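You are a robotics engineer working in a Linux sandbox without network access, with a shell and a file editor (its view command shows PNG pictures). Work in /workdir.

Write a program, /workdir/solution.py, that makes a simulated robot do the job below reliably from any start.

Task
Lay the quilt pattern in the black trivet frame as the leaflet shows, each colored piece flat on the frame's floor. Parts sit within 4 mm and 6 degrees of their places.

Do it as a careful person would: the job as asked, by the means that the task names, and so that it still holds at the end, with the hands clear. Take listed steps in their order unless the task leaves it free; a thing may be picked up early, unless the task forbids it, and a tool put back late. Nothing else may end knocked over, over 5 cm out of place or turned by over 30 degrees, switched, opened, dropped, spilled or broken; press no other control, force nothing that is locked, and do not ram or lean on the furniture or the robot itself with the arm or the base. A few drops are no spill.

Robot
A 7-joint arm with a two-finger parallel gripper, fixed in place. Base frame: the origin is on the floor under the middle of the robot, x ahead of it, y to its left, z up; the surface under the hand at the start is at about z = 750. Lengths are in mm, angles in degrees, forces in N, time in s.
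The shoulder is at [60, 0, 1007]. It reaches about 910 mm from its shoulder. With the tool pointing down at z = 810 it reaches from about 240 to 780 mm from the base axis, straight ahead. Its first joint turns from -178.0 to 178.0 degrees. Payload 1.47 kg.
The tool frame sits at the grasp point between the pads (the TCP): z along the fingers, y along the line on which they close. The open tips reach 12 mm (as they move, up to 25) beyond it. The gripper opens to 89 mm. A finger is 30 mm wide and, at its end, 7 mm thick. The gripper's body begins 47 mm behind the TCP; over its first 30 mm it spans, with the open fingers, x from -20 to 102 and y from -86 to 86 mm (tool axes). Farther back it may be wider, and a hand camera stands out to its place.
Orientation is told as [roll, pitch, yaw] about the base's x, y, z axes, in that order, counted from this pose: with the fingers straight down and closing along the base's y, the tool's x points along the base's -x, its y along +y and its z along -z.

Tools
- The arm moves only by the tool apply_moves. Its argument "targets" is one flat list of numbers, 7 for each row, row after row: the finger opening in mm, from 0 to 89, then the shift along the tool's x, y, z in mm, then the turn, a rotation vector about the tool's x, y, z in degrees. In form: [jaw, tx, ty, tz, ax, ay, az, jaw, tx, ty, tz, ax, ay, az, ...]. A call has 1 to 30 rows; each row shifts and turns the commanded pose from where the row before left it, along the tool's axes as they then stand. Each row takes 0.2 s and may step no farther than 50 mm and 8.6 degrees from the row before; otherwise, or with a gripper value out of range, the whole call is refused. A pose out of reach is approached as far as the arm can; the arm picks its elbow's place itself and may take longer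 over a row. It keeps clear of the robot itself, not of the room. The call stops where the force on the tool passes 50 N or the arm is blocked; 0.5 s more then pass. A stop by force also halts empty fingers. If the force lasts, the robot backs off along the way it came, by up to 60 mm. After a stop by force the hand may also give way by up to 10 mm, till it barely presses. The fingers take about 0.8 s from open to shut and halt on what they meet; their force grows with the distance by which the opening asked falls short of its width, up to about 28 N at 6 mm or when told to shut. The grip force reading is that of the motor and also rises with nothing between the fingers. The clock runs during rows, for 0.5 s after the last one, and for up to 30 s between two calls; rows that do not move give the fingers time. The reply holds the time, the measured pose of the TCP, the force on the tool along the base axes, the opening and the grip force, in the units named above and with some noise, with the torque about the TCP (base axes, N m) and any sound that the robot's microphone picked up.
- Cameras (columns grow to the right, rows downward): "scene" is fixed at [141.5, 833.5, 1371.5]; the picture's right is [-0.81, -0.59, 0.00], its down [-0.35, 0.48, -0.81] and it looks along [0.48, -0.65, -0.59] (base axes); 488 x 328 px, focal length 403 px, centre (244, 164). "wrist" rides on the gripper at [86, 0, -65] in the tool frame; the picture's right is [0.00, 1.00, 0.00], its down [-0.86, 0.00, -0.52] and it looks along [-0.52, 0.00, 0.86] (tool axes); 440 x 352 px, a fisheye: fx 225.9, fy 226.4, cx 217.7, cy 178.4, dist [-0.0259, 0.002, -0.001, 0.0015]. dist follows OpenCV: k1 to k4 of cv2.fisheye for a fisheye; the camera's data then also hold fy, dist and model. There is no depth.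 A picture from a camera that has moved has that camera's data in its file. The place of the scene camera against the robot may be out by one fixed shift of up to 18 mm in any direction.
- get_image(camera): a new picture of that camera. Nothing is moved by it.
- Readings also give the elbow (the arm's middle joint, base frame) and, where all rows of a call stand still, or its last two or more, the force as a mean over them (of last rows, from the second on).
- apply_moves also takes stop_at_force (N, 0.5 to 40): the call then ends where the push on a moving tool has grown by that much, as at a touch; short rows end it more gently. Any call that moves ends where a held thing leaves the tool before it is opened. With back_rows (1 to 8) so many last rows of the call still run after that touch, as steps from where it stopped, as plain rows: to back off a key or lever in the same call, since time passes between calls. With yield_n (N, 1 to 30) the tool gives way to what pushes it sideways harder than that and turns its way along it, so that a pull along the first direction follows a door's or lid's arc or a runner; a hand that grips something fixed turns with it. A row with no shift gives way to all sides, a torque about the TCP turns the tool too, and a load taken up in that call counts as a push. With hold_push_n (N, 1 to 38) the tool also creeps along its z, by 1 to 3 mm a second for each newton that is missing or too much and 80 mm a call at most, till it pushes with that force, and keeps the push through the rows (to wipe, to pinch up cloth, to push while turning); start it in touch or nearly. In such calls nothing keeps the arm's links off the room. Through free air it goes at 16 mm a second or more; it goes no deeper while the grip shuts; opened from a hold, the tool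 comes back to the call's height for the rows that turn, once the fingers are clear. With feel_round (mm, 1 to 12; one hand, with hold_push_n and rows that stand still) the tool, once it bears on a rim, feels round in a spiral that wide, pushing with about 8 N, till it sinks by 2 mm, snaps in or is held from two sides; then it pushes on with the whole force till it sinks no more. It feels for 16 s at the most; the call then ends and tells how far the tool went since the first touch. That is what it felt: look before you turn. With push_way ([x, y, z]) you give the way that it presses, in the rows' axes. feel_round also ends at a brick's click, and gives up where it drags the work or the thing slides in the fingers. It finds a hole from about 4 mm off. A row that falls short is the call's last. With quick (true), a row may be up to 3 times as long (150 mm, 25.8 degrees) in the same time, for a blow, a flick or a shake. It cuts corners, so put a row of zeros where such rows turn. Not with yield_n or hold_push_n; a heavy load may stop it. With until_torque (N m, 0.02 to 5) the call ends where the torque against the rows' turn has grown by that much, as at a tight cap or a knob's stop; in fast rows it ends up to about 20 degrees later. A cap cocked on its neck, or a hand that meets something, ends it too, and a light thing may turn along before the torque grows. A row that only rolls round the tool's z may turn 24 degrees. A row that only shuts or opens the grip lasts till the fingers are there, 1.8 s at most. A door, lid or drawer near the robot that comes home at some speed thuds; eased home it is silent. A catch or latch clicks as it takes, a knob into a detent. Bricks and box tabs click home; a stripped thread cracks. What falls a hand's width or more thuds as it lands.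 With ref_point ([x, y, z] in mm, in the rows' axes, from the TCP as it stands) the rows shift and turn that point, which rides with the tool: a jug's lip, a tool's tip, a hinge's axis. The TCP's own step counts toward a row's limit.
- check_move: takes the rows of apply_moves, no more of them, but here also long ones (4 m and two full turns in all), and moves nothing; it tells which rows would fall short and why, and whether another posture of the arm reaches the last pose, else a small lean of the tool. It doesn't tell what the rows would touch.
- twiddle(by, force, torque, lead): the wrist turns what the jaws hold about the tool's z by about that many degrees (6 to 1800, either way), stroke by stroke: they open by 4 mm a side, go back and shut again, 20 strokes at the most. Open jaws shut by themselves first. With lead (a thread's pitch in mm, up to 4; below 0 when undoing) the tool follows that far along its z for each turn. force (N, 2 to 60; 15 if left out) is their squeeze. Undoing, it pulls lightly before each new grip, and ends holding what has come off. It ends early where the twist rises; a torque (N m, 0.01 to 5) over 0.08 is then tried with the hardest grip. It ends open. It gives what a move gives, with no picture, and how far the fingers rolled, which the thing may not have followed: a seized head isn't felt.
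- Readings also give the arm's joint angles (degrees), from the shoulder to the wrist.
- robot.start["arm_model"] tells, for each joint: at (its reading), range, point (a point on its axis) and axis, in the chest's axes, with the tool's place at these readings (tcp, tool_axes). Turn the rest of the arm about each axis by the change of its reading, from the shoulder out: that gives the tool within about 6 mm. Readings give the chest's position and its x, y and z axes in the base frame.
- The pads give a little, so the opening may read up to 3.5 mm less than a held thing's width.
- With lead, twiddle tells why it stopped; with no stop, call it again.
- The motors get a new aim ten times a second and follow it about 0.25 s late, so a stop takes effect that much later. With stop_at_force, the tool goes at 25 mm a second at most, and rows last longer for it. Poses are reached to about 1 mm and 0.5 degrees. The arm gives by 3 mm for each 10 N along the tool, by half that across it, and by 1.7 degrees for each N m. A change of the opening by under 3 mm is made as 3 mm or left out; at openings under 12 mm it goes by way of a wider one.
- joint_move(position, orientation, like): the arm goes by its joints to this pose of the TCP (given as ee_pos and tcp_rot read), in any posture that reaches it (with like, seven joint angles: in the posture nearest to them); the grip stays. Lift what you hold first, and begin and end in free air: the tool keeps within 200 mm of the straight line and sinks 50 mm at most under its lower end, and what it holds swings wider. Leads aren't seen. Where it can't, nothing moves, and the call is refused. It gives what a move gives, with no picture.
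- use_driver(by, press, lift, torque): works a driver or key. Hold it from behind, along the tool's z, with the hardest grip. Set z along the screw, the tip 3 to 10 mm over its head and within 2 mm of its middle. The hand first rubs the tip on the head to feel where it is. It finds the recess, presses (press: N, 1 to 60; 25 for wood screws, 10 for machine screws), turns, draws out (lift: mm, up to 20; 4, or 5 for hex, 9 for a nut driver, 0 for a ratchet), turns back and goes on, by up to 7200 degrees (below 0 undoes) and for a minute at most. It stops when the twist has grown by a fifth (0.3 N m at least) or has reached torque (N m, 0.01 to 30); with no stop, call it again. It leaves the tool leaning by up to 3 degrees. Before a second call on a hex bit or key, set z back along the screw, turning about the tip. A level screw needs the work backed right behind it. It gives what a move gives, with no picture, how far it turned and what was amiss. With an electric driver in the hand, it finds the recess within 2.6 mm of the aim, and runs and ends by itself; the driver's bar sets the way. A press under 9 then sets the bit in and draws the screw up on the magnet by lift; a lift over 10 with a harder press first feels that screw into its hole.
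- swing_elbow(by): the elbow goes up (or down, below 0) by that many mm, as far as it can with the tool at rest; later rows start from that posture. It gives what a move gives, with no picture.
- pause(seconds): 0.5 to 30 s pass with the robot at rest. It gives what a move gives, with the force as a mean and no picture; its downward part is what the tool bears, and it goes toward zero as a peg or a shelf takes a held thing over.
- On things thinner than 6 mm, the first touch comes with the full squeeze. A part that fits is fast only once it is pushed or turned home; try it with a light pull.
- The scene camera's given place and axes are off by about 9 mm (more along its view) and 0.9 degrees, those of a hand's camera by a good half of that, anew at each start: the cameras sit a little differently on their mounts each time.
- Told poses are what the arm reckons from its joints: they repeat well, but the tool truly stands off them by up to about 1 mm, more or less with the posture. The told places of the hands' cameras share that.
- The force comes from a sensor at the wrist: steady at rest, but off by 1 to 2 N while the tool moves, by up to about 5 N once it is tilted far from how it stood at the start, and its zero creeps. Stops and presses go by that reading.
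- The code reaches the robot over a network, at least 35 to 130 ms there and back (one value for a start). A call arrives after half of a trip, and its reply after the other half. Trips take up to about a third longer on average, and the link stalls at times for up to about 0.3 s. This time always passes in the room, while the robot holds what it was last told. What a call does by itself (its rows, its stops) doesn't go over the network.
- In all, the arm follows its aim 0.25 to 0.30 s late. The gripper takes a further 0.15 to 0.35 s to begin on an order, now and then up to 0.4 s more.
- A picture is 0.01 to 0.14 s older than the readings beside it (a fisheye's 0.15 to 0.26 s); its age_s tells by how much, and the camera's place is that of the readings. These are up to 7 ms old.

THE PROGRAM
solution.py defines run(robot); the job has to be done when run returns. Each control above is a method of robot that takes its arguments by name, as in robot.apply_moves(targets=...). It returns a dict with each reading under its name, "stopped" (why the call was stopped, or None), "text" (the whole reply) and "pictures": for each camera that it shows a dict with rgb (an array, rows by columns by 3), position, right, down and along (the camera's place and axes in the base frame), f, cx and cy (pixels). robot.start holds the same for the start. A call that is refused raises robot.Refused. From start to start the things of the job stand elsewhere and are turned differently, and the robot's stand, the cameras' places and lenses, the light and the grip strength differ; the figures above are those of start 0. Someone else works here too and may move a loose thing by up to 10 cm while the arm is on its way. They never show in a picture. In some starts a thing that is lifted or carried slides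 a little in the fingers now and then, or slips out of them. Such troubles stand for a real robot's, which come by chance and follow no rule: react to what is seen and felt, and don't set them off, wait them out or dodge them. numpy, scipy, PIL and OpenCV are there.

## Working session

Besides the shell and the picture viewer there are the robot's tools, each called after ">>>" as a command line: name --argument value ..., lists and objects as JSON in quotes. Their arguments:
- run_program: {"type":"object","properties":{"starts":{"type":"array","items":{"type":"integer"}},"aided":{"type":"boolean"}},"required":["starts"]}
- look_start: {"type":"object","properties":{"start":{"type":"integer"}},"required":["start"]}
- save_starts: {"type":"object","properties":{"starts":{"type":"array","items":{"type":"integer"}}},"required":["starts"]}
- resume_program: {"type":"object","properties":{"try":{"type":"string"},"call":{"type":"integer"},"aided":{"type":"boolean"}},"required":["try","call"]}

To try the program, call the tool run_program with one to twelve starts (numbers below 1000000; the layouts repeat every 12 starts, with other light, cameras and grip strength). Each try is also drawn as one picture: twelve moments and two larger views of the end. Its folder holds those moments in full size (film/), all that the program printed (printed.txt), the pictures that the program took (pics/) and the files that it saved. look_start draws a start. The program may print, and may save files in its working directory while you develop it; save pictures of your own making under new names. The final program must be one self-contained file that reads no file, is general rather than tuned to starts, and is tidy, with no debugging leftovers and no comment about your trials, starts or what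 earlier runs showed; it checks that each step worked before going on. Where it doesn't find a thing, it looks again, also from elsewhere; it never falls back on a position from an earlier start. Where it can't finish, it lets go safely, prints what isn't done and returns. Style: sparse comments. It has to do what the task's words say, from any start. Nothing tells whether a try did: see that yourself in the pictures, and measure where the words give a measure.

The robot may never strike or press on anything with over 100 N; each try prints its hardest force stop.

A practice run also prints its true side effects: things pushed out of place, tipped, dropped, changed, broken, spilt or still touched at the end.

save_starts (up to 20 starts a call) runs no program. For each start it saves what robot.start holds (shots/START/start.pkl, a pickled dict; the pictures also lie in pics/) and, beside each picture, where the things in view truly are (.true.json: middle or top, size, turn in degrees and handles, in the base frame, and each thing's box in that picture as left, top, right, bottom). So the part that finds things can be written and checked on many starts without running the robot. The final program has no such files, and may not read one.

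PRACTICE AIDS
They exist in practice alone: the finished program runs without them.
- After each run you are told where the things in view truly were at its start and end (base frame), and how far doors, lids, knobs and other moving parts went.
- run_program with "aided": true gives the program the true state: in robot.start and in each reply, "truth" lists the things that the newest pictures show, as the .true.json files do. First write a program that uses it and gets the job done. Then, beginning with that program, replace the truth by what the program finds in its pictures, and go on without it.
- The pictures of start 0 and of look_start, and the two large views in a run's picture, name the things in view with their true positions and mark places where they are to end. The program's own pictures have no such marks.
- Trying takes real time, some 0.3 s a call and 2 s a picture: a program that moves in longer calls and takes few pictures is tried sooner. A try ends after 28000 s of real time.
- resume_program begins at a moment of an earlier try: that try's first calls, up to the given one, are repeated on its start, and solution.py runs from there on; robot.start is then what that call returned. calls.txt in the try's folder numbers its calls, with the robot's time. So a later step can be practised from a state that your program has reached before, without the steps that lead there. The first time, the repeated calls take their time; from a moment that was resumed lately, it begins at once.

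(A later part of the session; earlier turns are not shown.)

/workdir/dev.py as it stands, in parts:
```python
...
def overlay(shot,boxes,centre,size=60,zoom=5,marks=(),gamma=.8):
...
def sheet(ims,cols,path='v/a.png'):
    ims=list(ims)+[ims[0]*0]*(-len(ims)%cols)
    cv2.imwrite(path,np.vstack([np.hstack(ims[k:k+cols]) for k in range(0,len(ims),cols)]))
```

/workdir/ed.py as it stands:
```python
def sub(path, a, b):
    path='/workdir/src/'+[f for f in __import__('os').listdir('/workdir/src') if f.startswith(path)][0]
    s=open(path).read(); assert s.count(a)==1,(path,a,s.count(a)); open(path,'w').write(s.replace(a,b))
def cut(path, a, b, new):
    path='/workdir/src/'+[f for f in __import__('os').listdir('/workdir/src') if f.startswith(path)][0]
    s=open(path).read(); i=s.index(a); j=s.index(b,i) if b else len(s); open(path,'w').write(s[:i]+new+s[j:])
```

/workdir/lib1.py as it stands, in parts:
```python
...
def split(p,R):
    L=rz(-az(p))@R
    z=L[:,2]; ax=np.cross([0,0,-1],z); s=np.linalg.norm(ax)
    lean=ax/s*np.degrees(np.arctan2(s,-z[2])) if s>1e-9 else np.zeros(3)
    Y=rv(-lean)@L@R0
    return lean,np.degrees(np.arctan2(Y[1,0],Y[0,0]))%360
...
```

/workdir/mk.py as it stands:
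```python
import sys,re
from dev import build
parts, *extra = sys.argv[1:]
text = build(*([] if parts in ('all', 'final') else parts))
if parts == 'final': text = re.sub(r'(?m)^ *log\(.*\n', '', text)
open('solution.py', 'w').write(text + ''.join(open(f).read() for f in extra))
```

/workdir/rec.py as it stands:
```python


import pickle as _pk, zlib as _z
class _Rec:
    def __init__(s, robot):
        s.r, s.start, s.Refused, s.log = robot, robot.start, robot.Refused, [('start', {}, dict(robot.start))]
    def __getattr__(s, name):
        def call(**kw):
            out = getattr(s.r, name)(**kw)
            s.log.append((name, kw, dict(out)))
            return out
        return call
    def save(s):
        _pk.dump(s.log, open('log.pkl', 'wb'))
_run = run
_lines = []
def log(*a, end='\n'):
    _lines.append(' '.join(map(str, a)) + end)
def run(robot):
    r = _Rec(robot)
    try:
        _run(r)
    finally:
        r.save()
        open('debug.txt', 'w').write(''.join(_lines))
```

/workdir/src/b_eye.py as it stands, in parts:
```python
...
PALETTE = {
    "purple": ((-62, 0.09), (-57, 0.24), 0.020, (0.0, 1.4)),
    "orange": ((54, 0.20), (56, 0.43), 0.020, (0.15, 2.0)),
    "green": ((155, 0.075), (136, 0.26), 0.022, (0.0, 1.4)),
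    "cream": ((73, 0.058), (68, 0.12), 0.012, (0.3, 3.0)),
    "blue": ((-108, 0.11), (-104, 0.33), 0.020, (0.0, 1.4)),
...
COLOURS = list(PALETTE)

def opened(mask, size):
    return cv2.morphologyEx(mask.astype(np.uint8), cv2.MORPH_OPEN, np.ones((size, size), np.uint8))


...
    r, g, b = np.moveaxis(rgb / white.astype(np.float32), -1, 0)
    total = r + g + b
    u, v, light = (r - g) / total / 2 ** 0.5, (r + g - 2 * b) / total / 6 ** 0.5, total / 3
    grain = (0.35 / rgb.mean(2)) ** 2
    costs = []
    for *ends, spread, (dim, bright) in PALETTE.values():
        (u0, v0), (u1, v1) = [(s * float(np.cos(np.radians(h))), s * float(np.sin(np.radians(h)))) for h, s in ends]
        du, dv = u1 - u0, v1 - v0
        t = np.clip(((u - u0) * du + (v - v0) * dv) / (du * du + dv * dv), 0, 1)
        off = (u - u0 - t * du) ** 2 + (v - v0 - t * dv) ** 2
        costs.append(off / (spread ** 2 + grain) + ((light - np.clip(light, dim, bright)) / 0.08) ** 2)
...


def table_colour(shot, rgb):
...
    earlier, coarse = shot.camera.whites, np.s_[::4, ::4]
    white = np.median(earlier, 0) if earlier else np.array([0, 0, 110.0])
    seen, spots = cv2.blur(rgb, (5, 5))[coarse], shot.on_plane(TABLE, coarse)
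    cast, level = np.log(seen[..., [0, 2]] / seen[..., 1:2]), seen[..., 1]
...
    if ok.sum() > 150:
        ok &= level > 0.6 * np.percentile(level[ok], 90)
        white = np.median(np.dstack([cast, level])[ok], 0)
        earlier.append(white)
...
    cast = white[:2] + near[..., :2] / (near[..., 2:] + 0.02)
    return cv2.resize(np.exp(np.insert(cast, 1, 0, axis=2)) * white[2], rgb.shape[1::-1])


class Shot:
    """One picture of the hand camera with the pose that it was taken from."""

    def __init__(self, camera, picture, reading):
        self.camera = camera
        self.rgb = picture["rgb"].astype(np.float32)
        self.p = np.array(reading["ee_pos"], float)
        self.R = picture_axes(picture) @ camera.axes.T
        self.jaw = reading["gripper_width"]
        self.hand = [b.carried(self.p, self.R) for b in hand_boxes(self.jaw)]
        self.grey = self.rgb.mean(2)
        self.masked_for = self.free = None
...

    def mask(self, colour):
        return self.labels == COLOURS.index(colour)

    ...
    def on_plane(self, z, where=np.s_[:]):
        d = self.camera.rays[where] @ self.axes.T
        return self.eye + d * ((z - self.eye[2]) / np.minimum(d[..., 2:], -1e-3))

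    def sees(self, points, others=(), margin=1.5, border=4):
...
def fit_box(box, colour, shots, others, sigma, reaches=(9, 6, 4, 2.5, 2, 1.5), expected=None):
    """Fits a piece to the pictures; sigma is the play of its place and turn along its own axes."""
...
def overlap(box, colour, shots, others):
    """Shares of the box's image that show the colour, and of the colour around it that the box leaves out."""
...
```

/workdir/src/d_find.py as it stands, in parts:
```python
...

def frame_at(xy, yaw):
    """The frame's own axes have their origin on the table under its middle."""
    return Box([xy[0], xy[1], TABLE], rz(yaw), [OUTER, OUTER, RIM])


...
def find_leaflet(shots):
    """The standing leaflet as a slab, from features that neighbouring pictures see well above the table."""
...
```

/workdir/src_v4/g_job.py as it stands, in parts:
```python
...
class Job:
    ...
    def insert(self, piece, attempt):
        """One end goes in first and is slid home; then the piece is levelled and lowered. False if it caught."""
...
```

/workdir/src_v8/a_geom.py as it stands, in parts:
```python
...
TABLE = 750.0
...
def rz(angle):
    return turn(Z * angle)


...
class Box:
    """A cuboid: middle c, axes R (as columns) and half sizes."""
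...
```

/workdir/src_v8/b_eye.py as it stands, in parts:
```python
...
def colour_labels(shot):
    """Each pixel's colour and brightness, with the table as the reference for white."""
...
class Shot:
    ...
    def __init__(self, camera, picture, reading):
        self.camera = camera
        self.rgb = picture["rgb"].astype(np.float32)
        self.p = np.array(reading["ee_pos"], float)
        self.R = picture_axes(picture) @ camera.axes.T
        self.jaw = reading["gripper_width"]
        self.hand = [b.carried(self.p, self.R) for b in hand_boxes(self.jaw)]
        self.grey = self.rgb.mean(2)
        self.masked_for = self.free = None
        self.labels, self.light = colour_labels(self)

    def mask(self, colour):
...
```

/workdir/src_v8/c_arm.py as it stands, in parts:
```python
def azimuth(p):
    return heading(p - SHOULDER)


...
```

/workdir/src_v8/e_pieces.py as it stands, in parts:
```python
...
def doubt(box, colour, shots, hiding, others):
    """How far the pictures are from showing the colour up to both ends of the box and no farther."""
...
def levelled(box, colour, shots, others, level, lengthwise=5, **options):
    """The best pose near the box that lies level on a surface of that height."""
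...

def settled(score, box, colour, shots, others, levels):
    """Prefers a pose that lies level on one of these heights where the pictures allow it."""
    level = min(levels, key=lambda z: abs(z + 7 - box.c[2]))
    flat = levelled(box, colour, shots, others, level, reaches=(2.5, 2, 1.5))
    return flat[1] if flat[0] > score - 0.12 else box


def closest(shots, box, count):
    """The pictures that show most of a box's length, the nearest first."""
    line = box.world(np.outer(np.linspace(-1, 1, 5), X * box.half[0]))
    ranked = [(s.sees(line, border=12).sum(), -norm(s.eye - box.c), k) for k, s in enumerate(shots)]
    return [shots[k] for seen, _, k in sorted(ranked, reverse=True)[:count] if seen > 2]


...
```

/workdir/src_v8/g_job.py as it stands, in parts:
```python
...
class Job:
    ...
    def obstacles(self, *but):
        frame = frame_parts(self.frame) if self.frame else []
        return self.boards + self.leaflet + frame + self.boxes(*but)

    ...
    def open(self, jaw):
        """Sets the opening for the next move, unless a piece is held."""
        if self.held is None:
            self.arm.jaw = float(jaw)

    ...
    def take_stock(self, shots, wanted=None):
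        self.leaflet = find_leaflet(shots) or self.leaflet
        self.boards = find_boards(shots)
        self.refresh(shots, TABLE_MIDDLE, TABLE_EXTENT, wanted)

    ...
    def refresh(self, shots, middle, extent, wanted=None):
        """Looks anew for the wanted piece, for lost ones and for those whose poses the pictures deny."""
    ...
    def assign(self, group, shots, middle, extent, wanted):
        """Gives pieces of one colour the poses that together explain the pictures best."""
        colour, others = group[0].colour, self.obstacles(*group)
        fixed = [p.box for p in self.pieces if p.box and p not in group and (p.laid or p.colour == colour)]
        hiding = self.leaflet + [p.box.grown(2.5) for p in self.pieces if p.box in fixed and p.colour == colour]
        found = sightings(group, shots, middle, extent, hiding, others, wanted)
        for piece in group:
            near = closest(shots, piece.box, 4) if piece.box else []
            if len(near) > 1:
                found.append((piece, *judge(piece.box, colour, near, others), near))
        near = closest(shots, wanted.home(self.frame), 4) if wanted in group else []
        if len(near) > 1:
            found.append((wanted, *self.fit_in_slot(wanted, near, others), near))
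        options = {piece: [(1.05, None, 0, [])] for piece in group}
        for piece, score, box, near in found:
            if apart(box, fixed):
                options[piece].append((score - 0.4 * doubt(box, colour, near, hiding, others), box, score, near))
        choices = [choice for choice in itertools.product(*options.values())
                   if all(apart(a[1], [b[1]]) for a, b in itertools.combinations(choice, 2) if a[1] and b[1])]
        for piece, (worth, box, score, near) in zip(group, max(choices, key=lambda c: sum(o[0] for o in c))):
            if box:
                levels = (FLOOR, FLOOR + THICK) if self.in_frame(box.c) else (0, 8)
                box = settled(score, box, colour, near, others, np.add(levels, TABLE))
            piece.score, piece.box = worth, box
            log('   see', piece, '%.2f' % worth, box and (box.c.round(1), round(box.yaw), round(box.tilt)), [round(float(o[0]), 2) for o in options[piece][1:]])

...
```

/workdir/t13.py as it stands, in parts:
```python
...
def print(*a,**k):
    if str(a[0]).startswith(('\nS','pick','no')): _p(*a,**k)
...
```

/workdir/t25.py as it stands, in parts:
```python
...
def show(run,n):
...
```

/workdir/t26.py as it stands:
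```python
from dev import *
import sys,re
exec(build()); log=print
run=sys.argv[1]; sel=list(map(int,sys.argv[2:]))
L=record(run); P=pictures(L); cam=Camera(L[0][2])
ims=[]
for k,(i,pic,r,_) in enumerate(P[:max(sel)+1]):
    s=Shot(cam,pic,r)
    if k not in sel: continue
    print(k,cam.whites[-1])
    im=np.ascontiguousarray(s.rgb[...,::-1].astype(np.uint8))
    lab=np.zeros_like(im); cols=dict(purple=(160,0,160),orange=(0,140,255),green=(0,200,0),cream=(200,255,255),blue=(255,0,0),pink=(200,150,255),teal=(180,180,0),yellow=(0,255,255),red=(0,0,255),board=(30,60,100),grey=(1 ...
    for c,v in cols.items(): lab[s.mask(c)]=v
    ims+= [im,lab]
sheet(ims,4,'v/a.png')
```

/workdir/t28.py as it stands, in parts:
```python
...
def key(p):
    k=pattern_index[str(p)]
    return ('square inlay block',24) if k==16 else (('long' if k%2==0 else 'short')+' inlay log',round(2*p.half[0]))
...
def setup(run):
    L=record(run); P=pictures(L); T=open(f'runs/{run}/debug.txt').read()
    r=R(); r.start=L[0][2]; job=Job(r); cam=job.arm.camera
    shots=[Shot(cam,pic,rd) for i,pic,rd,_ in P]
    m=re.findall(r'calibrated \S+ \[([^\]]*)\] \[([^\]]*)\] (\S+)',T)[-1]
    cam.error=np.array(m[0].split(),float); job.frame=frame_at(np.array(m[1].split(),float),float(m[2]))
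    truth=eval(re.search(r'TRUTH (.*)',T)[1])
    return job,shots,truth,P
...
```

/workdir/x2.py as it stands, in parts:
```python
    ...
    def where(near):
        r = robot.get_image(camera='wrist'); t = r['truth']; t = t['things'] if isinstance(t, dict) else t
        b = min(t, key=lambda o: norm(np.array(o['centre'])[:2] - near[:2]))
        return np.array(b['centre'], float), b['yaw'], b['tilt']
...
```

View /workdir/v/b.png

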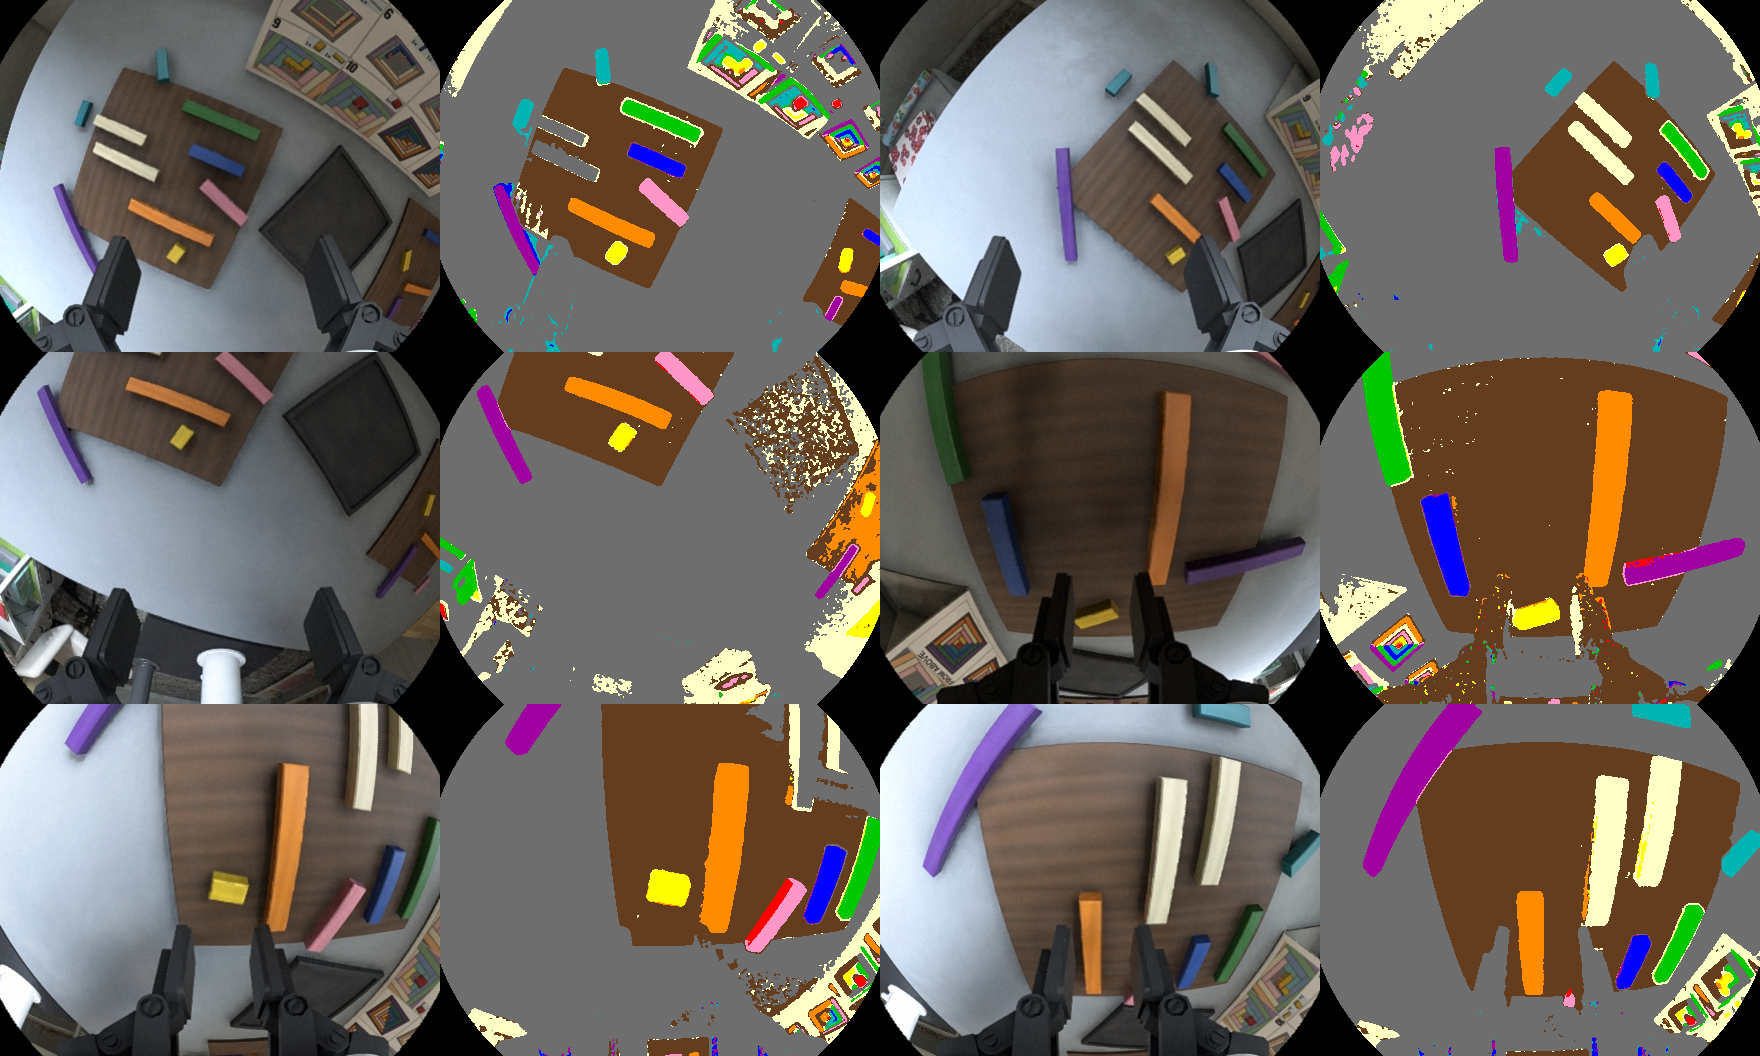

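View /workdir/v/a.png

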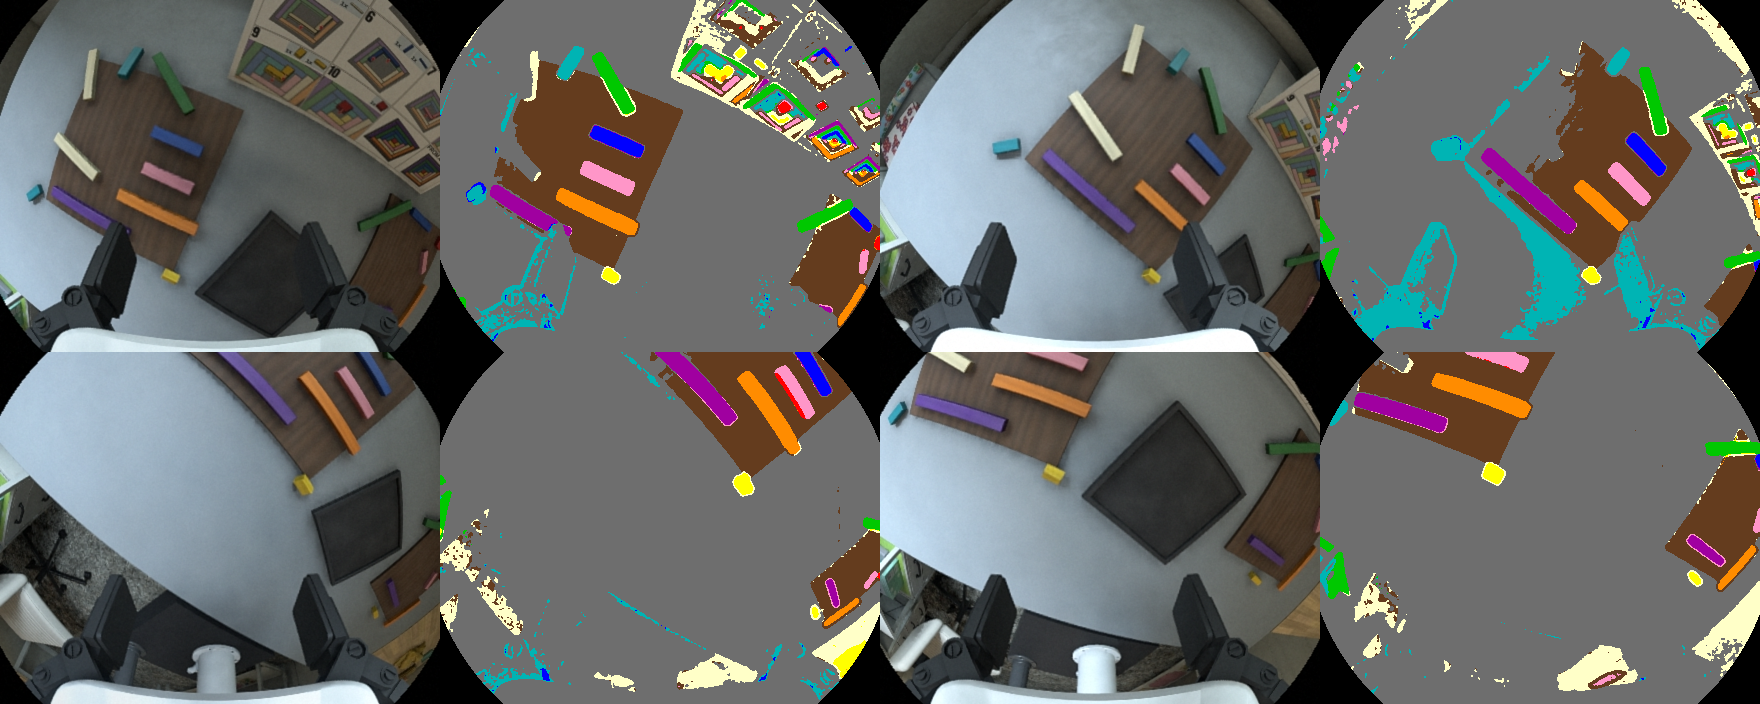

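```bash
cd /workdir && python3 - <<'E'
s=open('src/b_eye.py').read()
a=s.index('def table_colour'); b=s.index('class Shot')
new='''def opened(mask, size):
    return cv2.morphologyEx(mask.astype(np.uint8), cv2.MORPH_OPEN, np.ones((size, size), np.uint8))


def classify(rgb, white):
    """Each pixel's colour and brightness against a reference for white."""
    r, g, b = np.moveaxis(rgb / white.astype(np.float32), -1, 0)
    total = r + g + b
    u, v, light = (r - g) / total / 2 ** 0.5, (r + g - 2 * b) / total / 6 ** 0.5, total / 3
    grain = (0.35 / rgb.mean(2)) ** 2
    costs = []
    for *ends, spread, (dim, bright) in PALETTE.values():
        (u0, v0), (u1, v1) = [(s * float(np.cos(np.radians(h))), s * float(np.sin(np.radians(h)))) for h, s in ends]
        du, dv = u1 - u0, v1 - v0
        t = np.clip(((u - u0) * du + (v - v0) * dv) / (du * du + dv * dv), 0, 1)
        off = (u - u0 - t * du) ** 2 + (v - v0 - t * dv) ** 2
        costs.append(off / (spread ** 2 + grain) + ((light - np.clip(light, dim, bright)) / 0.08) ** 2)
    return np.argmin(costs, 0), light


def table_colour(shot, rgb):
    """The grey table's colour all over a picture: its usual cast, varied by the lamps as its bare parts show."""
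    earlier, coarse = shot.camera.whites, np.s_[::4, ::4]
    white = np.median(earlier, 0) if earlier else np.array([0, 0, 110.0])
    seen, spots = cv2.blur(rgb, (5, 5))[coarse], shot.on_plane(TABLE, coarse)
    cast, level = np.log(seen[..., [0, 2]] / seen[..., 1:2]), seen[..., 1]
    table = shot.sees(spots) & (np.hypot(spots[..., 0] - 550, spots[..., 1] - 90) < 480) & (spots[..., 0] < 800)
    table &= seen.max(-1) < 245
    ok = table & (np.abs(cast - white[:2]) < (0.1 if len(earlier) > 2 else 0.2)).all(-1)
    if ok.sum() > 150:
        ok &= level > 0.6 * np.percentile(level[ok], 90)
        white = np.median(np.dstack([cast, level])[ok], 0)
        earlier.append(white)
    labels, light = classify(seen, np.exp([white[0], 0, white[1]]) * white[2])
    bare = opened(table & (labels == COLOURS.index("grey")) & (light > 0.5), 7)[..., None]
    near = cv2.GaussianBlur(np.dstack([cast - white[:2], np.ones_like(level)]) * bare, (0, 0), 12)
    cast = white[:2] + near[..., :2] / (near[..., 2:] + 0.02)
    return cv2.resize(np.exp(np.insert(cast, 1, 0, axis=2)) * white[2], rgb.shape[1::-1])


'''
s=s[:a]+new+s[b:]
s=s.replace('''        self.labels, self.light = colour_labels(self)
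''','''        smooth = cv2.GaussianBlur(self.rgb, (0, 0), 0.8) + 0.5
        labels, self.light = classify(smooth, table_colour(self, smooth))
        self.labels = np.where(camera.lit, labels, -1).astype(np.int8)
''')
open('src/b_eye.py','w').write(s)
from ed import *
cut('d','def opened','def frame_at','')
E
OMP_NUM_THREADS=1 python3 t28.py; OMP_NUM_THREADS=1 python3 t26.py 031_start44 3 4 6 27 43 45 && cp v/a.png v/b.png && OMP_NUM_THREADS=1 python3 t26.py 031_start30 3 4 5 6
```

```text
031_start30 frame err 3 boards [[252.0, 250.0], [250.0, 250.0]]
  sweep: 
  close: mean 1.704 teal 56 1.55 1 #43
031_start42 frame err 3 boards [[252.0, 250.0], [250.0, 250.0]]
  sweep: 
  close: mean 1.654 red 24 1.52 2 #25, teal 56 1.64 3 #43
031_start44 frame err 2 boards [[252.0, 250.0], [253.0, 251.0]]
  sweep: cream 104 1.44 1, pink 72 1.34 6
  close: mean 1.702 green 104 1.64 3 #35
031_start57 frame err 1 boards [[255.0, 250.0], [254.0, 250.0]]
  sweep: teal 56 1.79 5
  close: mean 1.738 orange 120 1.35 5 #41
031_start61 frame err 5 boards [[254.0, 250.0], [250.0, 248.0]]
  sweep: cream 104 1.27 1
  close: mean 1.720 orange 120 1.50 1 #41, cream 104 1.29 0 #47
031_start64 frame err 2 boards [[254.0, 250.0], [252.0, 251.0]]
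  sweep: 
  close: mean 1.747 
031_start77 frame err 1 boards [[254.0, 250.0], [250.0, 250.0]]
  sweep: 
  close: mean 1.702 green 120 1.42 4 #31, orange 120 1.44 1 #41
031_start79 frame err 54 boards [[252.0, 250.0], [250.0, 250.0]]
  sweep: teal 56 1.87 6
  close: mean 1.734 
031_start83 frame err 5 boards [[252.0, 248.0], [253.0, 250.0]]
  sweep: cream 104 1.36 1, teal 56 1.78 5
  close: mean 1.647 orange 120 1.27 1 #41, teal 56 1.59 5 #47
3 [ -0.03  -0.   101.04]
4 [ -0.05   0.02 110.77]
6 [ -0.07   0.07 129.29]
27 [  0.    -0.05 105.42]
43 [ -0.07   0.08 196.36]
45 [ -0.07   0.08 180.32]
3 [-0.04 -0.04 90.68]
4 [ -0.04  -0.04 103.94]
5 [ -0.06  -0.   100.29]
6 [ -0.06  -0.   113.77]
```

View /workdir/v/b.png

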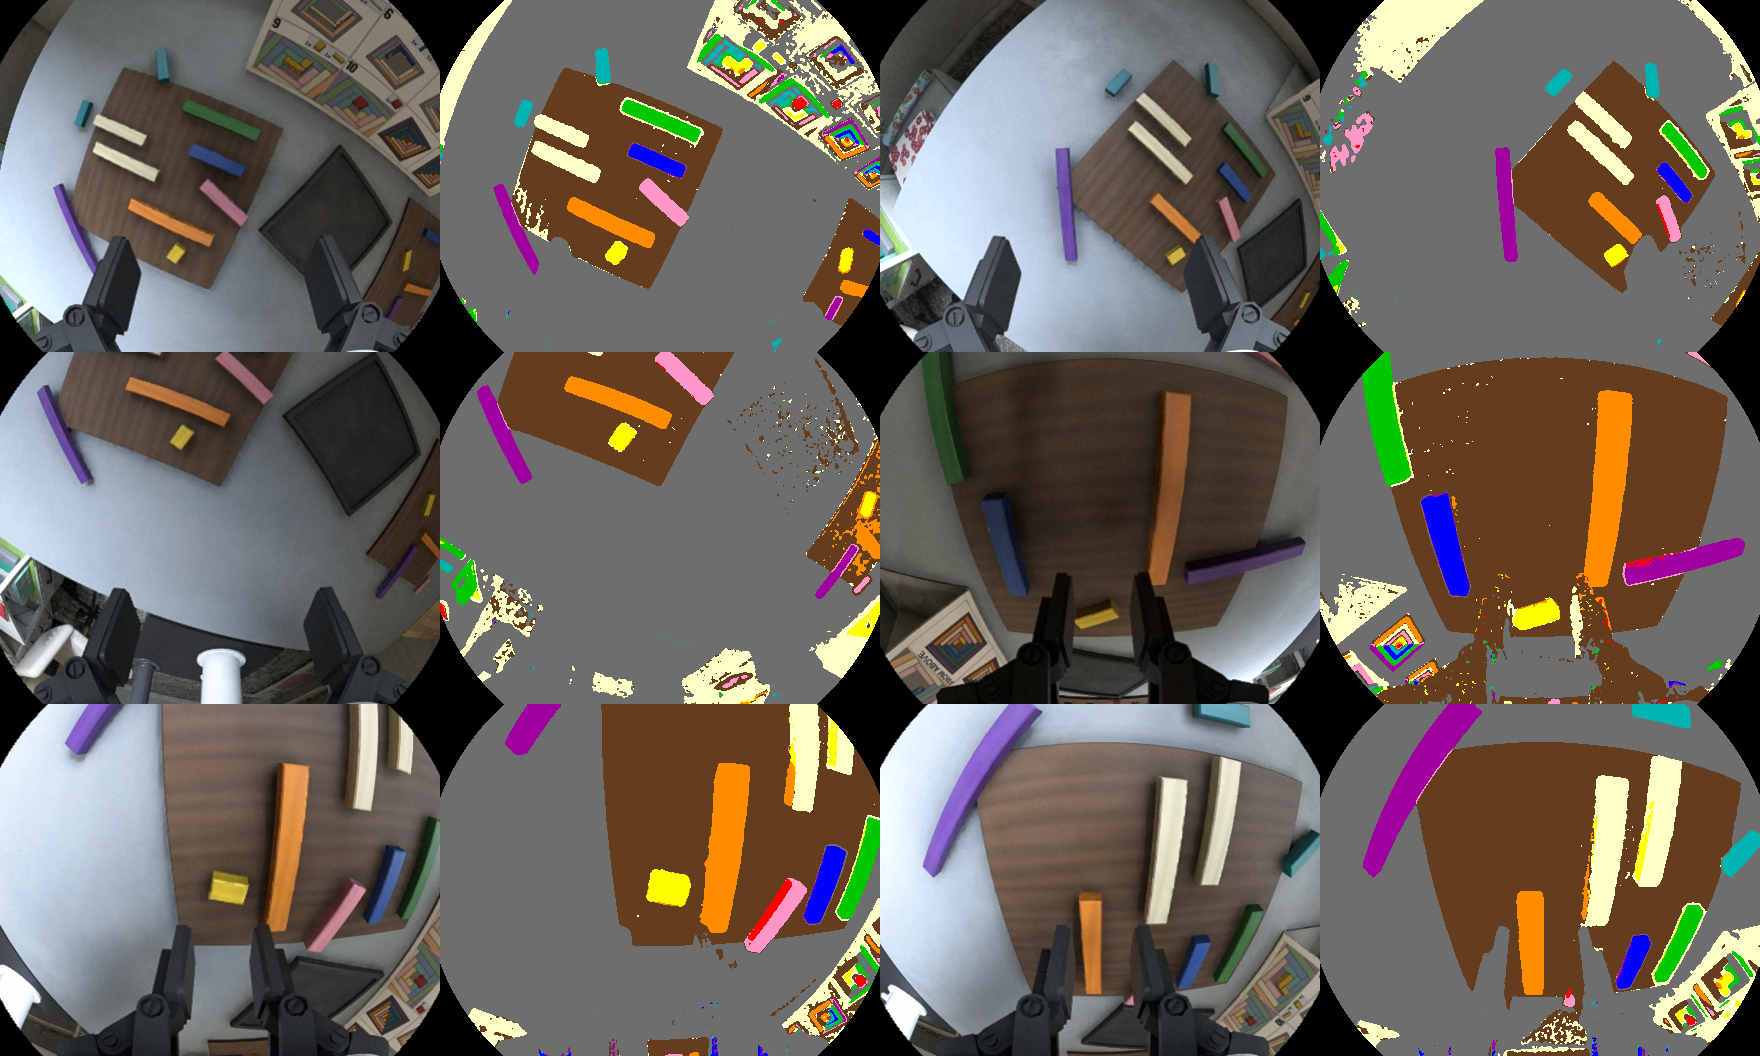

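```bash
cd /workdir && cat > t29.py <<'E'
from t28 import *
cols=dict(purple=(160,0,160),orange=(0,140,255),green=(0,200,0),cream=(200,255,255),blue=(255,0,0),pink=(200,150,255),teal=(180,180,0),yellow=(0,255,255),red=(0,0,255),board=(30,60,100),grey=(110,110,110))
ims=[]
for arg in sys.argv[1:]:
    st,k=map(int,arg.split(':')); run=f'031_start{st}'
    job,shots,truth,P=setup(run)
    job.leaflet=find_leaflet(shots[:10]); job.take_stock(shots[:10])
    tr={p:truth.get(key(p)) or {'centre':p.box.c if p.box else np.zeros(3)} for p in job.pieces}
    order=sorted(job.pieces[2:],key=lambda p:azimuth(np.array(tr[p]['centre']))); p=order[(k-len(shots)+30)//2]
    two=shots[k:k+2]
    job.refresh(two,np.array(tr[p]['centre'][:2],float),(190,190),p)
    o=job.obstacles(p)
    print(st,p,p.score,p.box.c,p.box.yaw,p.box.tilt,tr[p],overlap(p.box,p.colour,two,o),fit_box(p.box,p.colour,two,o,(8,8,6,15,10,15),(1.5,))[1],doubt(p.box,p.colour,two,job.leaflet,o))
    for s in two:
        ims.append(overlay(s,[p.box],p.box.c,110,2))
        lab=np.zeros_like(s.rgb)
        for c,v in cols.items(): lab[s.mask(c)]=v[::-1]
        s.rgb=lab; ims.append(overlay(s,[p.box],p.box.c,110,2))
sheet(ims,4)
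E
OMP_NUM_THREADS=1 python3 t29.py 57:41 83:41 61:47 77:31
```

```text
57 orange 120 mm piece 1.3516850931953037 [602.7  300.05 759.63] 86.22147777907786 2.369496748448355 {'name': 'short inlay log', 'centre': [601.0, 300.0, 764.0], 'size': [120.0, 16.0, 13.0], 'yaw': -94.0, 'tilt': 0, 'foot_top_z': [758.0, 771.0]} (np.float64(1.0), np.float64(0.08529411764705883)) 0.7331995329278572 0.5135135135135135
83 orange 120 mm piece 1.2734140064562116 [552.59 342.14 764.35] 89.8815702984899 0.0008070306399309856 {'name': 'short inlay log', 'centre': [552.0, 343.0, 764.0], 'size': [120.0, 16.0, 13.0], 'yaw': -90.0, 'tilt': 0, 'foot_top_z': [758.0, 771.0]} (np.float64(1.0), np.float64(0.008918617614269788)) 0.8895006138503668 0.509090909090909
61 cream 104 mm piece 1.2886868367034237 [590.24 419.89 764.35] 90.86048309752742 0.000383266397725118 {'name': 'long inlay log', 'centre': [590.0, 420.0, 764.0], 'size': [104.0, 16.0, 13.0], 'yaw': -89.0, 'tilt': 0, 'foot_top_z': [758.0, 771.0]} (np.float64(0.8403361344537815), np.float64(0.0)) 0.8426636296167405 1.0
77 green 120 mm piece 1.4191326760011833 [658.44 -81.42 767.53] 6.592889003010874 78.73282102514256 {'name': 'long inlay log', 'centre': [658.0, -80.0, 764.0], 'size': [120.0, 16.0, 13.0], 'yaw': -174.0, 'tilt': 0, 'foot_top_z': [758.0, 771.0]} (np.float64(0.9926425505824648), np.float64(0.08956145768993205)) 0.7667001083681838 0.509090909090909
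```

View /workdir/v/a.png

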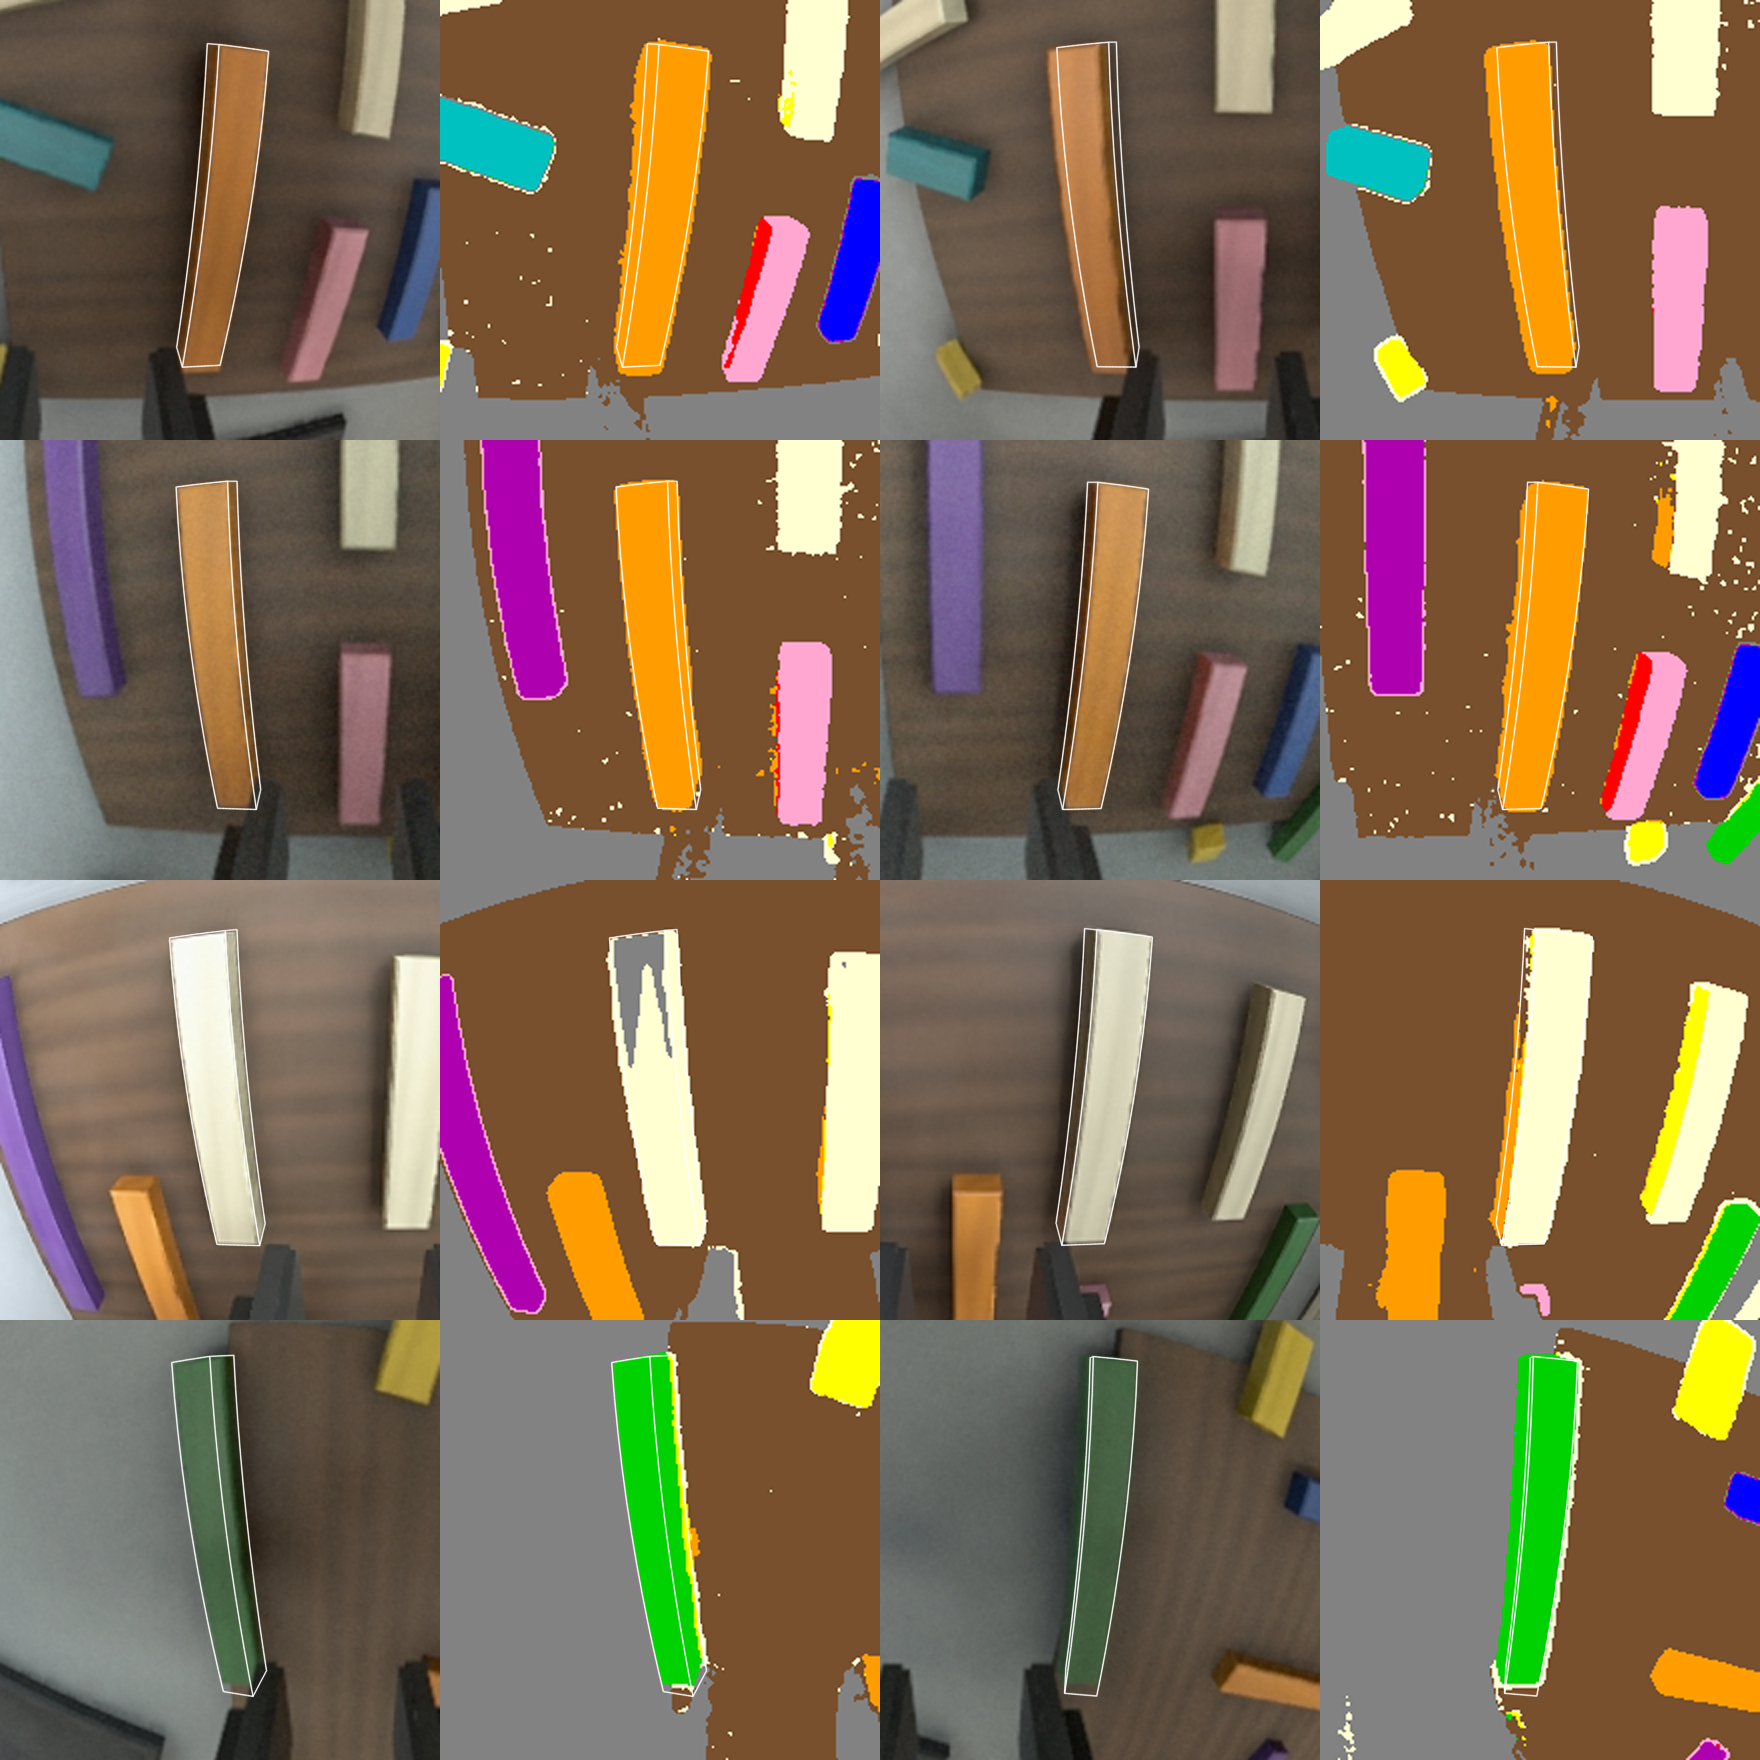

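```bash
cd /workdir && python3 - <<'E'
from ed import *
cut('e','def settled','def closest','''def settled(score, box, colour, shots, others, levels):
    """Prefers a pose that lies level on one of these heights where the pictures allow it."""
    boxes = [box] + [Box(box.c, rz(box.yaw), box.half)] * (box.tilt > 45)
    fits = [levelled(b, colour, shots, others, level, reaches=(2.5, 2, 1.5)) for b in boxes for level in levels]
    best = max(fits, key=lambda fit: fit[0])
    return (max(best[0], score), best[1]) if best[0] > score - 0.12 else (score, box)


''')
sub('g','''                box = settled(score, box, colour, near, others, np.add(levels, TABLE))
''','''                better, box = settled(score, box, colour, near, others, np.add(levels, TABLE))
                worth += better - score
''')
E
OMP_NUM_THREADS=1 python3 t28.py; ls t*.py
```

```text
031_start30 frame err 3 boards [[252.0, 250.0], [250.0, 250.0]]
  sweep: 
  close: mean 1.708 teal 56 1.55 1 #43
031_start42 frame err 3 boards [[252.0, 250.0], [250.0, 250.0]]
  sweep: 
  close: mean 1.659 red 24 1.52 2 #25, teal 56 1.64 3 #43
031_start44 frame err 2 boards [[252.0, 250.0], [253.0, 251.0]]
  sweep: cream 104 1.44 1
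  close: mean 1.706 green 104 1.64 3 #35
031_start57 frame err 1 boards [[255.0, 250.0], [254.0, 250.0]]
  sweep: teal 56 1.79 5
  close: mean 1.757 
031_start61 frame err 5 boards [[254.0, 250.0], [250.0, 248.0]]
  sweep: cream 104 1.27 1
  close: mean 1.726 cream 104 1.29 0 #47
031_start64 frame err 2 boards [[254.0, 250.0], [252.0, 251.0]]
  sweep: teal 40 1.82 5
  close: mean 1.747 
031_start77 frame err 1 boards [[254.0, 250.0], [250.0, 250.0]]
  sweep: 
  close: mean 1.718 green 120 1.49 1 #31
031_start79 frame err 54 boards [[252.0, 250.0], [250.0, 250.0]]
  sweep: teal 56 1.87 6
  close: mean 1.743 
031_start83 frame err 5 boards [[252.0, 248.0], [253.0, 250.0]]
  sweep: teal 56 1.78 5
  close: mean 1.670 teal 56 1.59 3 #47
t1.py
t10.py
t11.py
t12.py
t13.py
t14.py
t15.py
t16.py
t17.py
t18.py
t19.py
t2.py
t20.py
t21.py
t22.py
t23.py
t24.py
t25.py
t26.py
t27.py
t28.py
t29.py
t3.py
t4.py
t5.py
t6.py
t7.py
t8.py
t9.py
```

```bash
cd /workdir && OMP_NUM_THREADS=1 python3 t29.py 42:43 44:35 83:47 42:25; python3 mk.py all rec.py; python3 -c "import ast;ast.parse(open('solution.py').read())"; cat rep.py
```

```text
42 teal 56 mm piece 1.6354842413463666 [733.04 437.79 765.46] 5.522976799956919 18.10431520023663 {'name': 'long inlay log', 'centre': [732.0, 438.0, 763.0], 'size': [56.0, 16.0, 13.0], 'yaw': 6.0, 'tilt': 14, 'foot_top_z': [750.0, 777.0]} (np.float64(0.9878234398782344), np.float64(0.0)) 0.6289733726235395 0.02249747219413556
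44 green 104 mm piece 1.6389477276758444 [699.61 285.91 767.07] 89.72633498617998 2.7561503061770396 {'name': 'short inlay log', 'centre': [699.0, 285.0, 764.0], 'size': [104.0, 16.0, 13.0], 'yaw': -90.0, 'tilt': 0, 'foot_top_z': [758.0, 771.0]} (np.float64(0.99128651973347), np.float64(0.0)) 0.6440286987925397 0.024909963985594197
83 teal 56 mm piece 1.5853026038334528 [627.02 523.99 764.35] 131.6567621270231 5.3194962941327336e-05 {'name': 'long inlay log', 'centre': [627.0, 524.0, 761.0], 'size': [56.0, 16.0, 13.0], 'yaw': -49.0, 'tilt': 11, 'foot_top_z': [750.0, 772.0]} (np.float64(0.9938271604938271), np.float64(0.0)) 0.538129028992591 0.019230769230769162
42 red 24 mm piece 1.51837109804112 [ 697.06 -264.02  766.21] 168.00595324493898 3.322936613022537 {'name': 'square inlay block', 'centre': [696.0, -264.0, 764.0], 'size': [24.0, 24.0, 13.0], 'yaw': -13.0, 'tilt': 0, 'foot_top_z': [758.0, 771.0]} (np.float64(0.9343185550082101), np.float64(0.0)) 0.6728350992194848 0.21818181818181814
import sys,glob,re
for d in sorted(glob.glob(f'runs/{sys.argv[1]}_start*'),key=lambda d:int(d.split('start')[1])):
    try: T=open(d+'/debug.txt').read()
    except OSError: print(d,'no debug'); continue
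    print('==',d,'laid',len(re.findall(r'laid .* True',T)),'picks',T.count('pick '),'sweeps?',end=' ')
    print(re.findall(r'calibrated (\d\.\d\d)',T), 'min frame', min(re.findall(r'frame (\d\.\d\d)',T),default=None))
    cur=''
    for l in T.split('\n'):
        l=re.sub(r'  frame \d\.\d\d \[[^\]]*\] \S+?(?=  |$|[a-zA-Z])','',l)
        m=re.match(r'pick (\w+ \d+)',l)
        if m: cur=m.group(1)
        if re.search(r'laid .* False|SHOVE|CAUGHT|LOST|NO PRESS|blocked|set down True|MISSED|STOP|REFUSED',l) or re.search(r'width (0\.0|[1-9]\.\d) ',l) or (len(sys.argv)>2 and re.search(sys.argv[2],l)): print('  ',cur,'|',l.strip()[:130])
```

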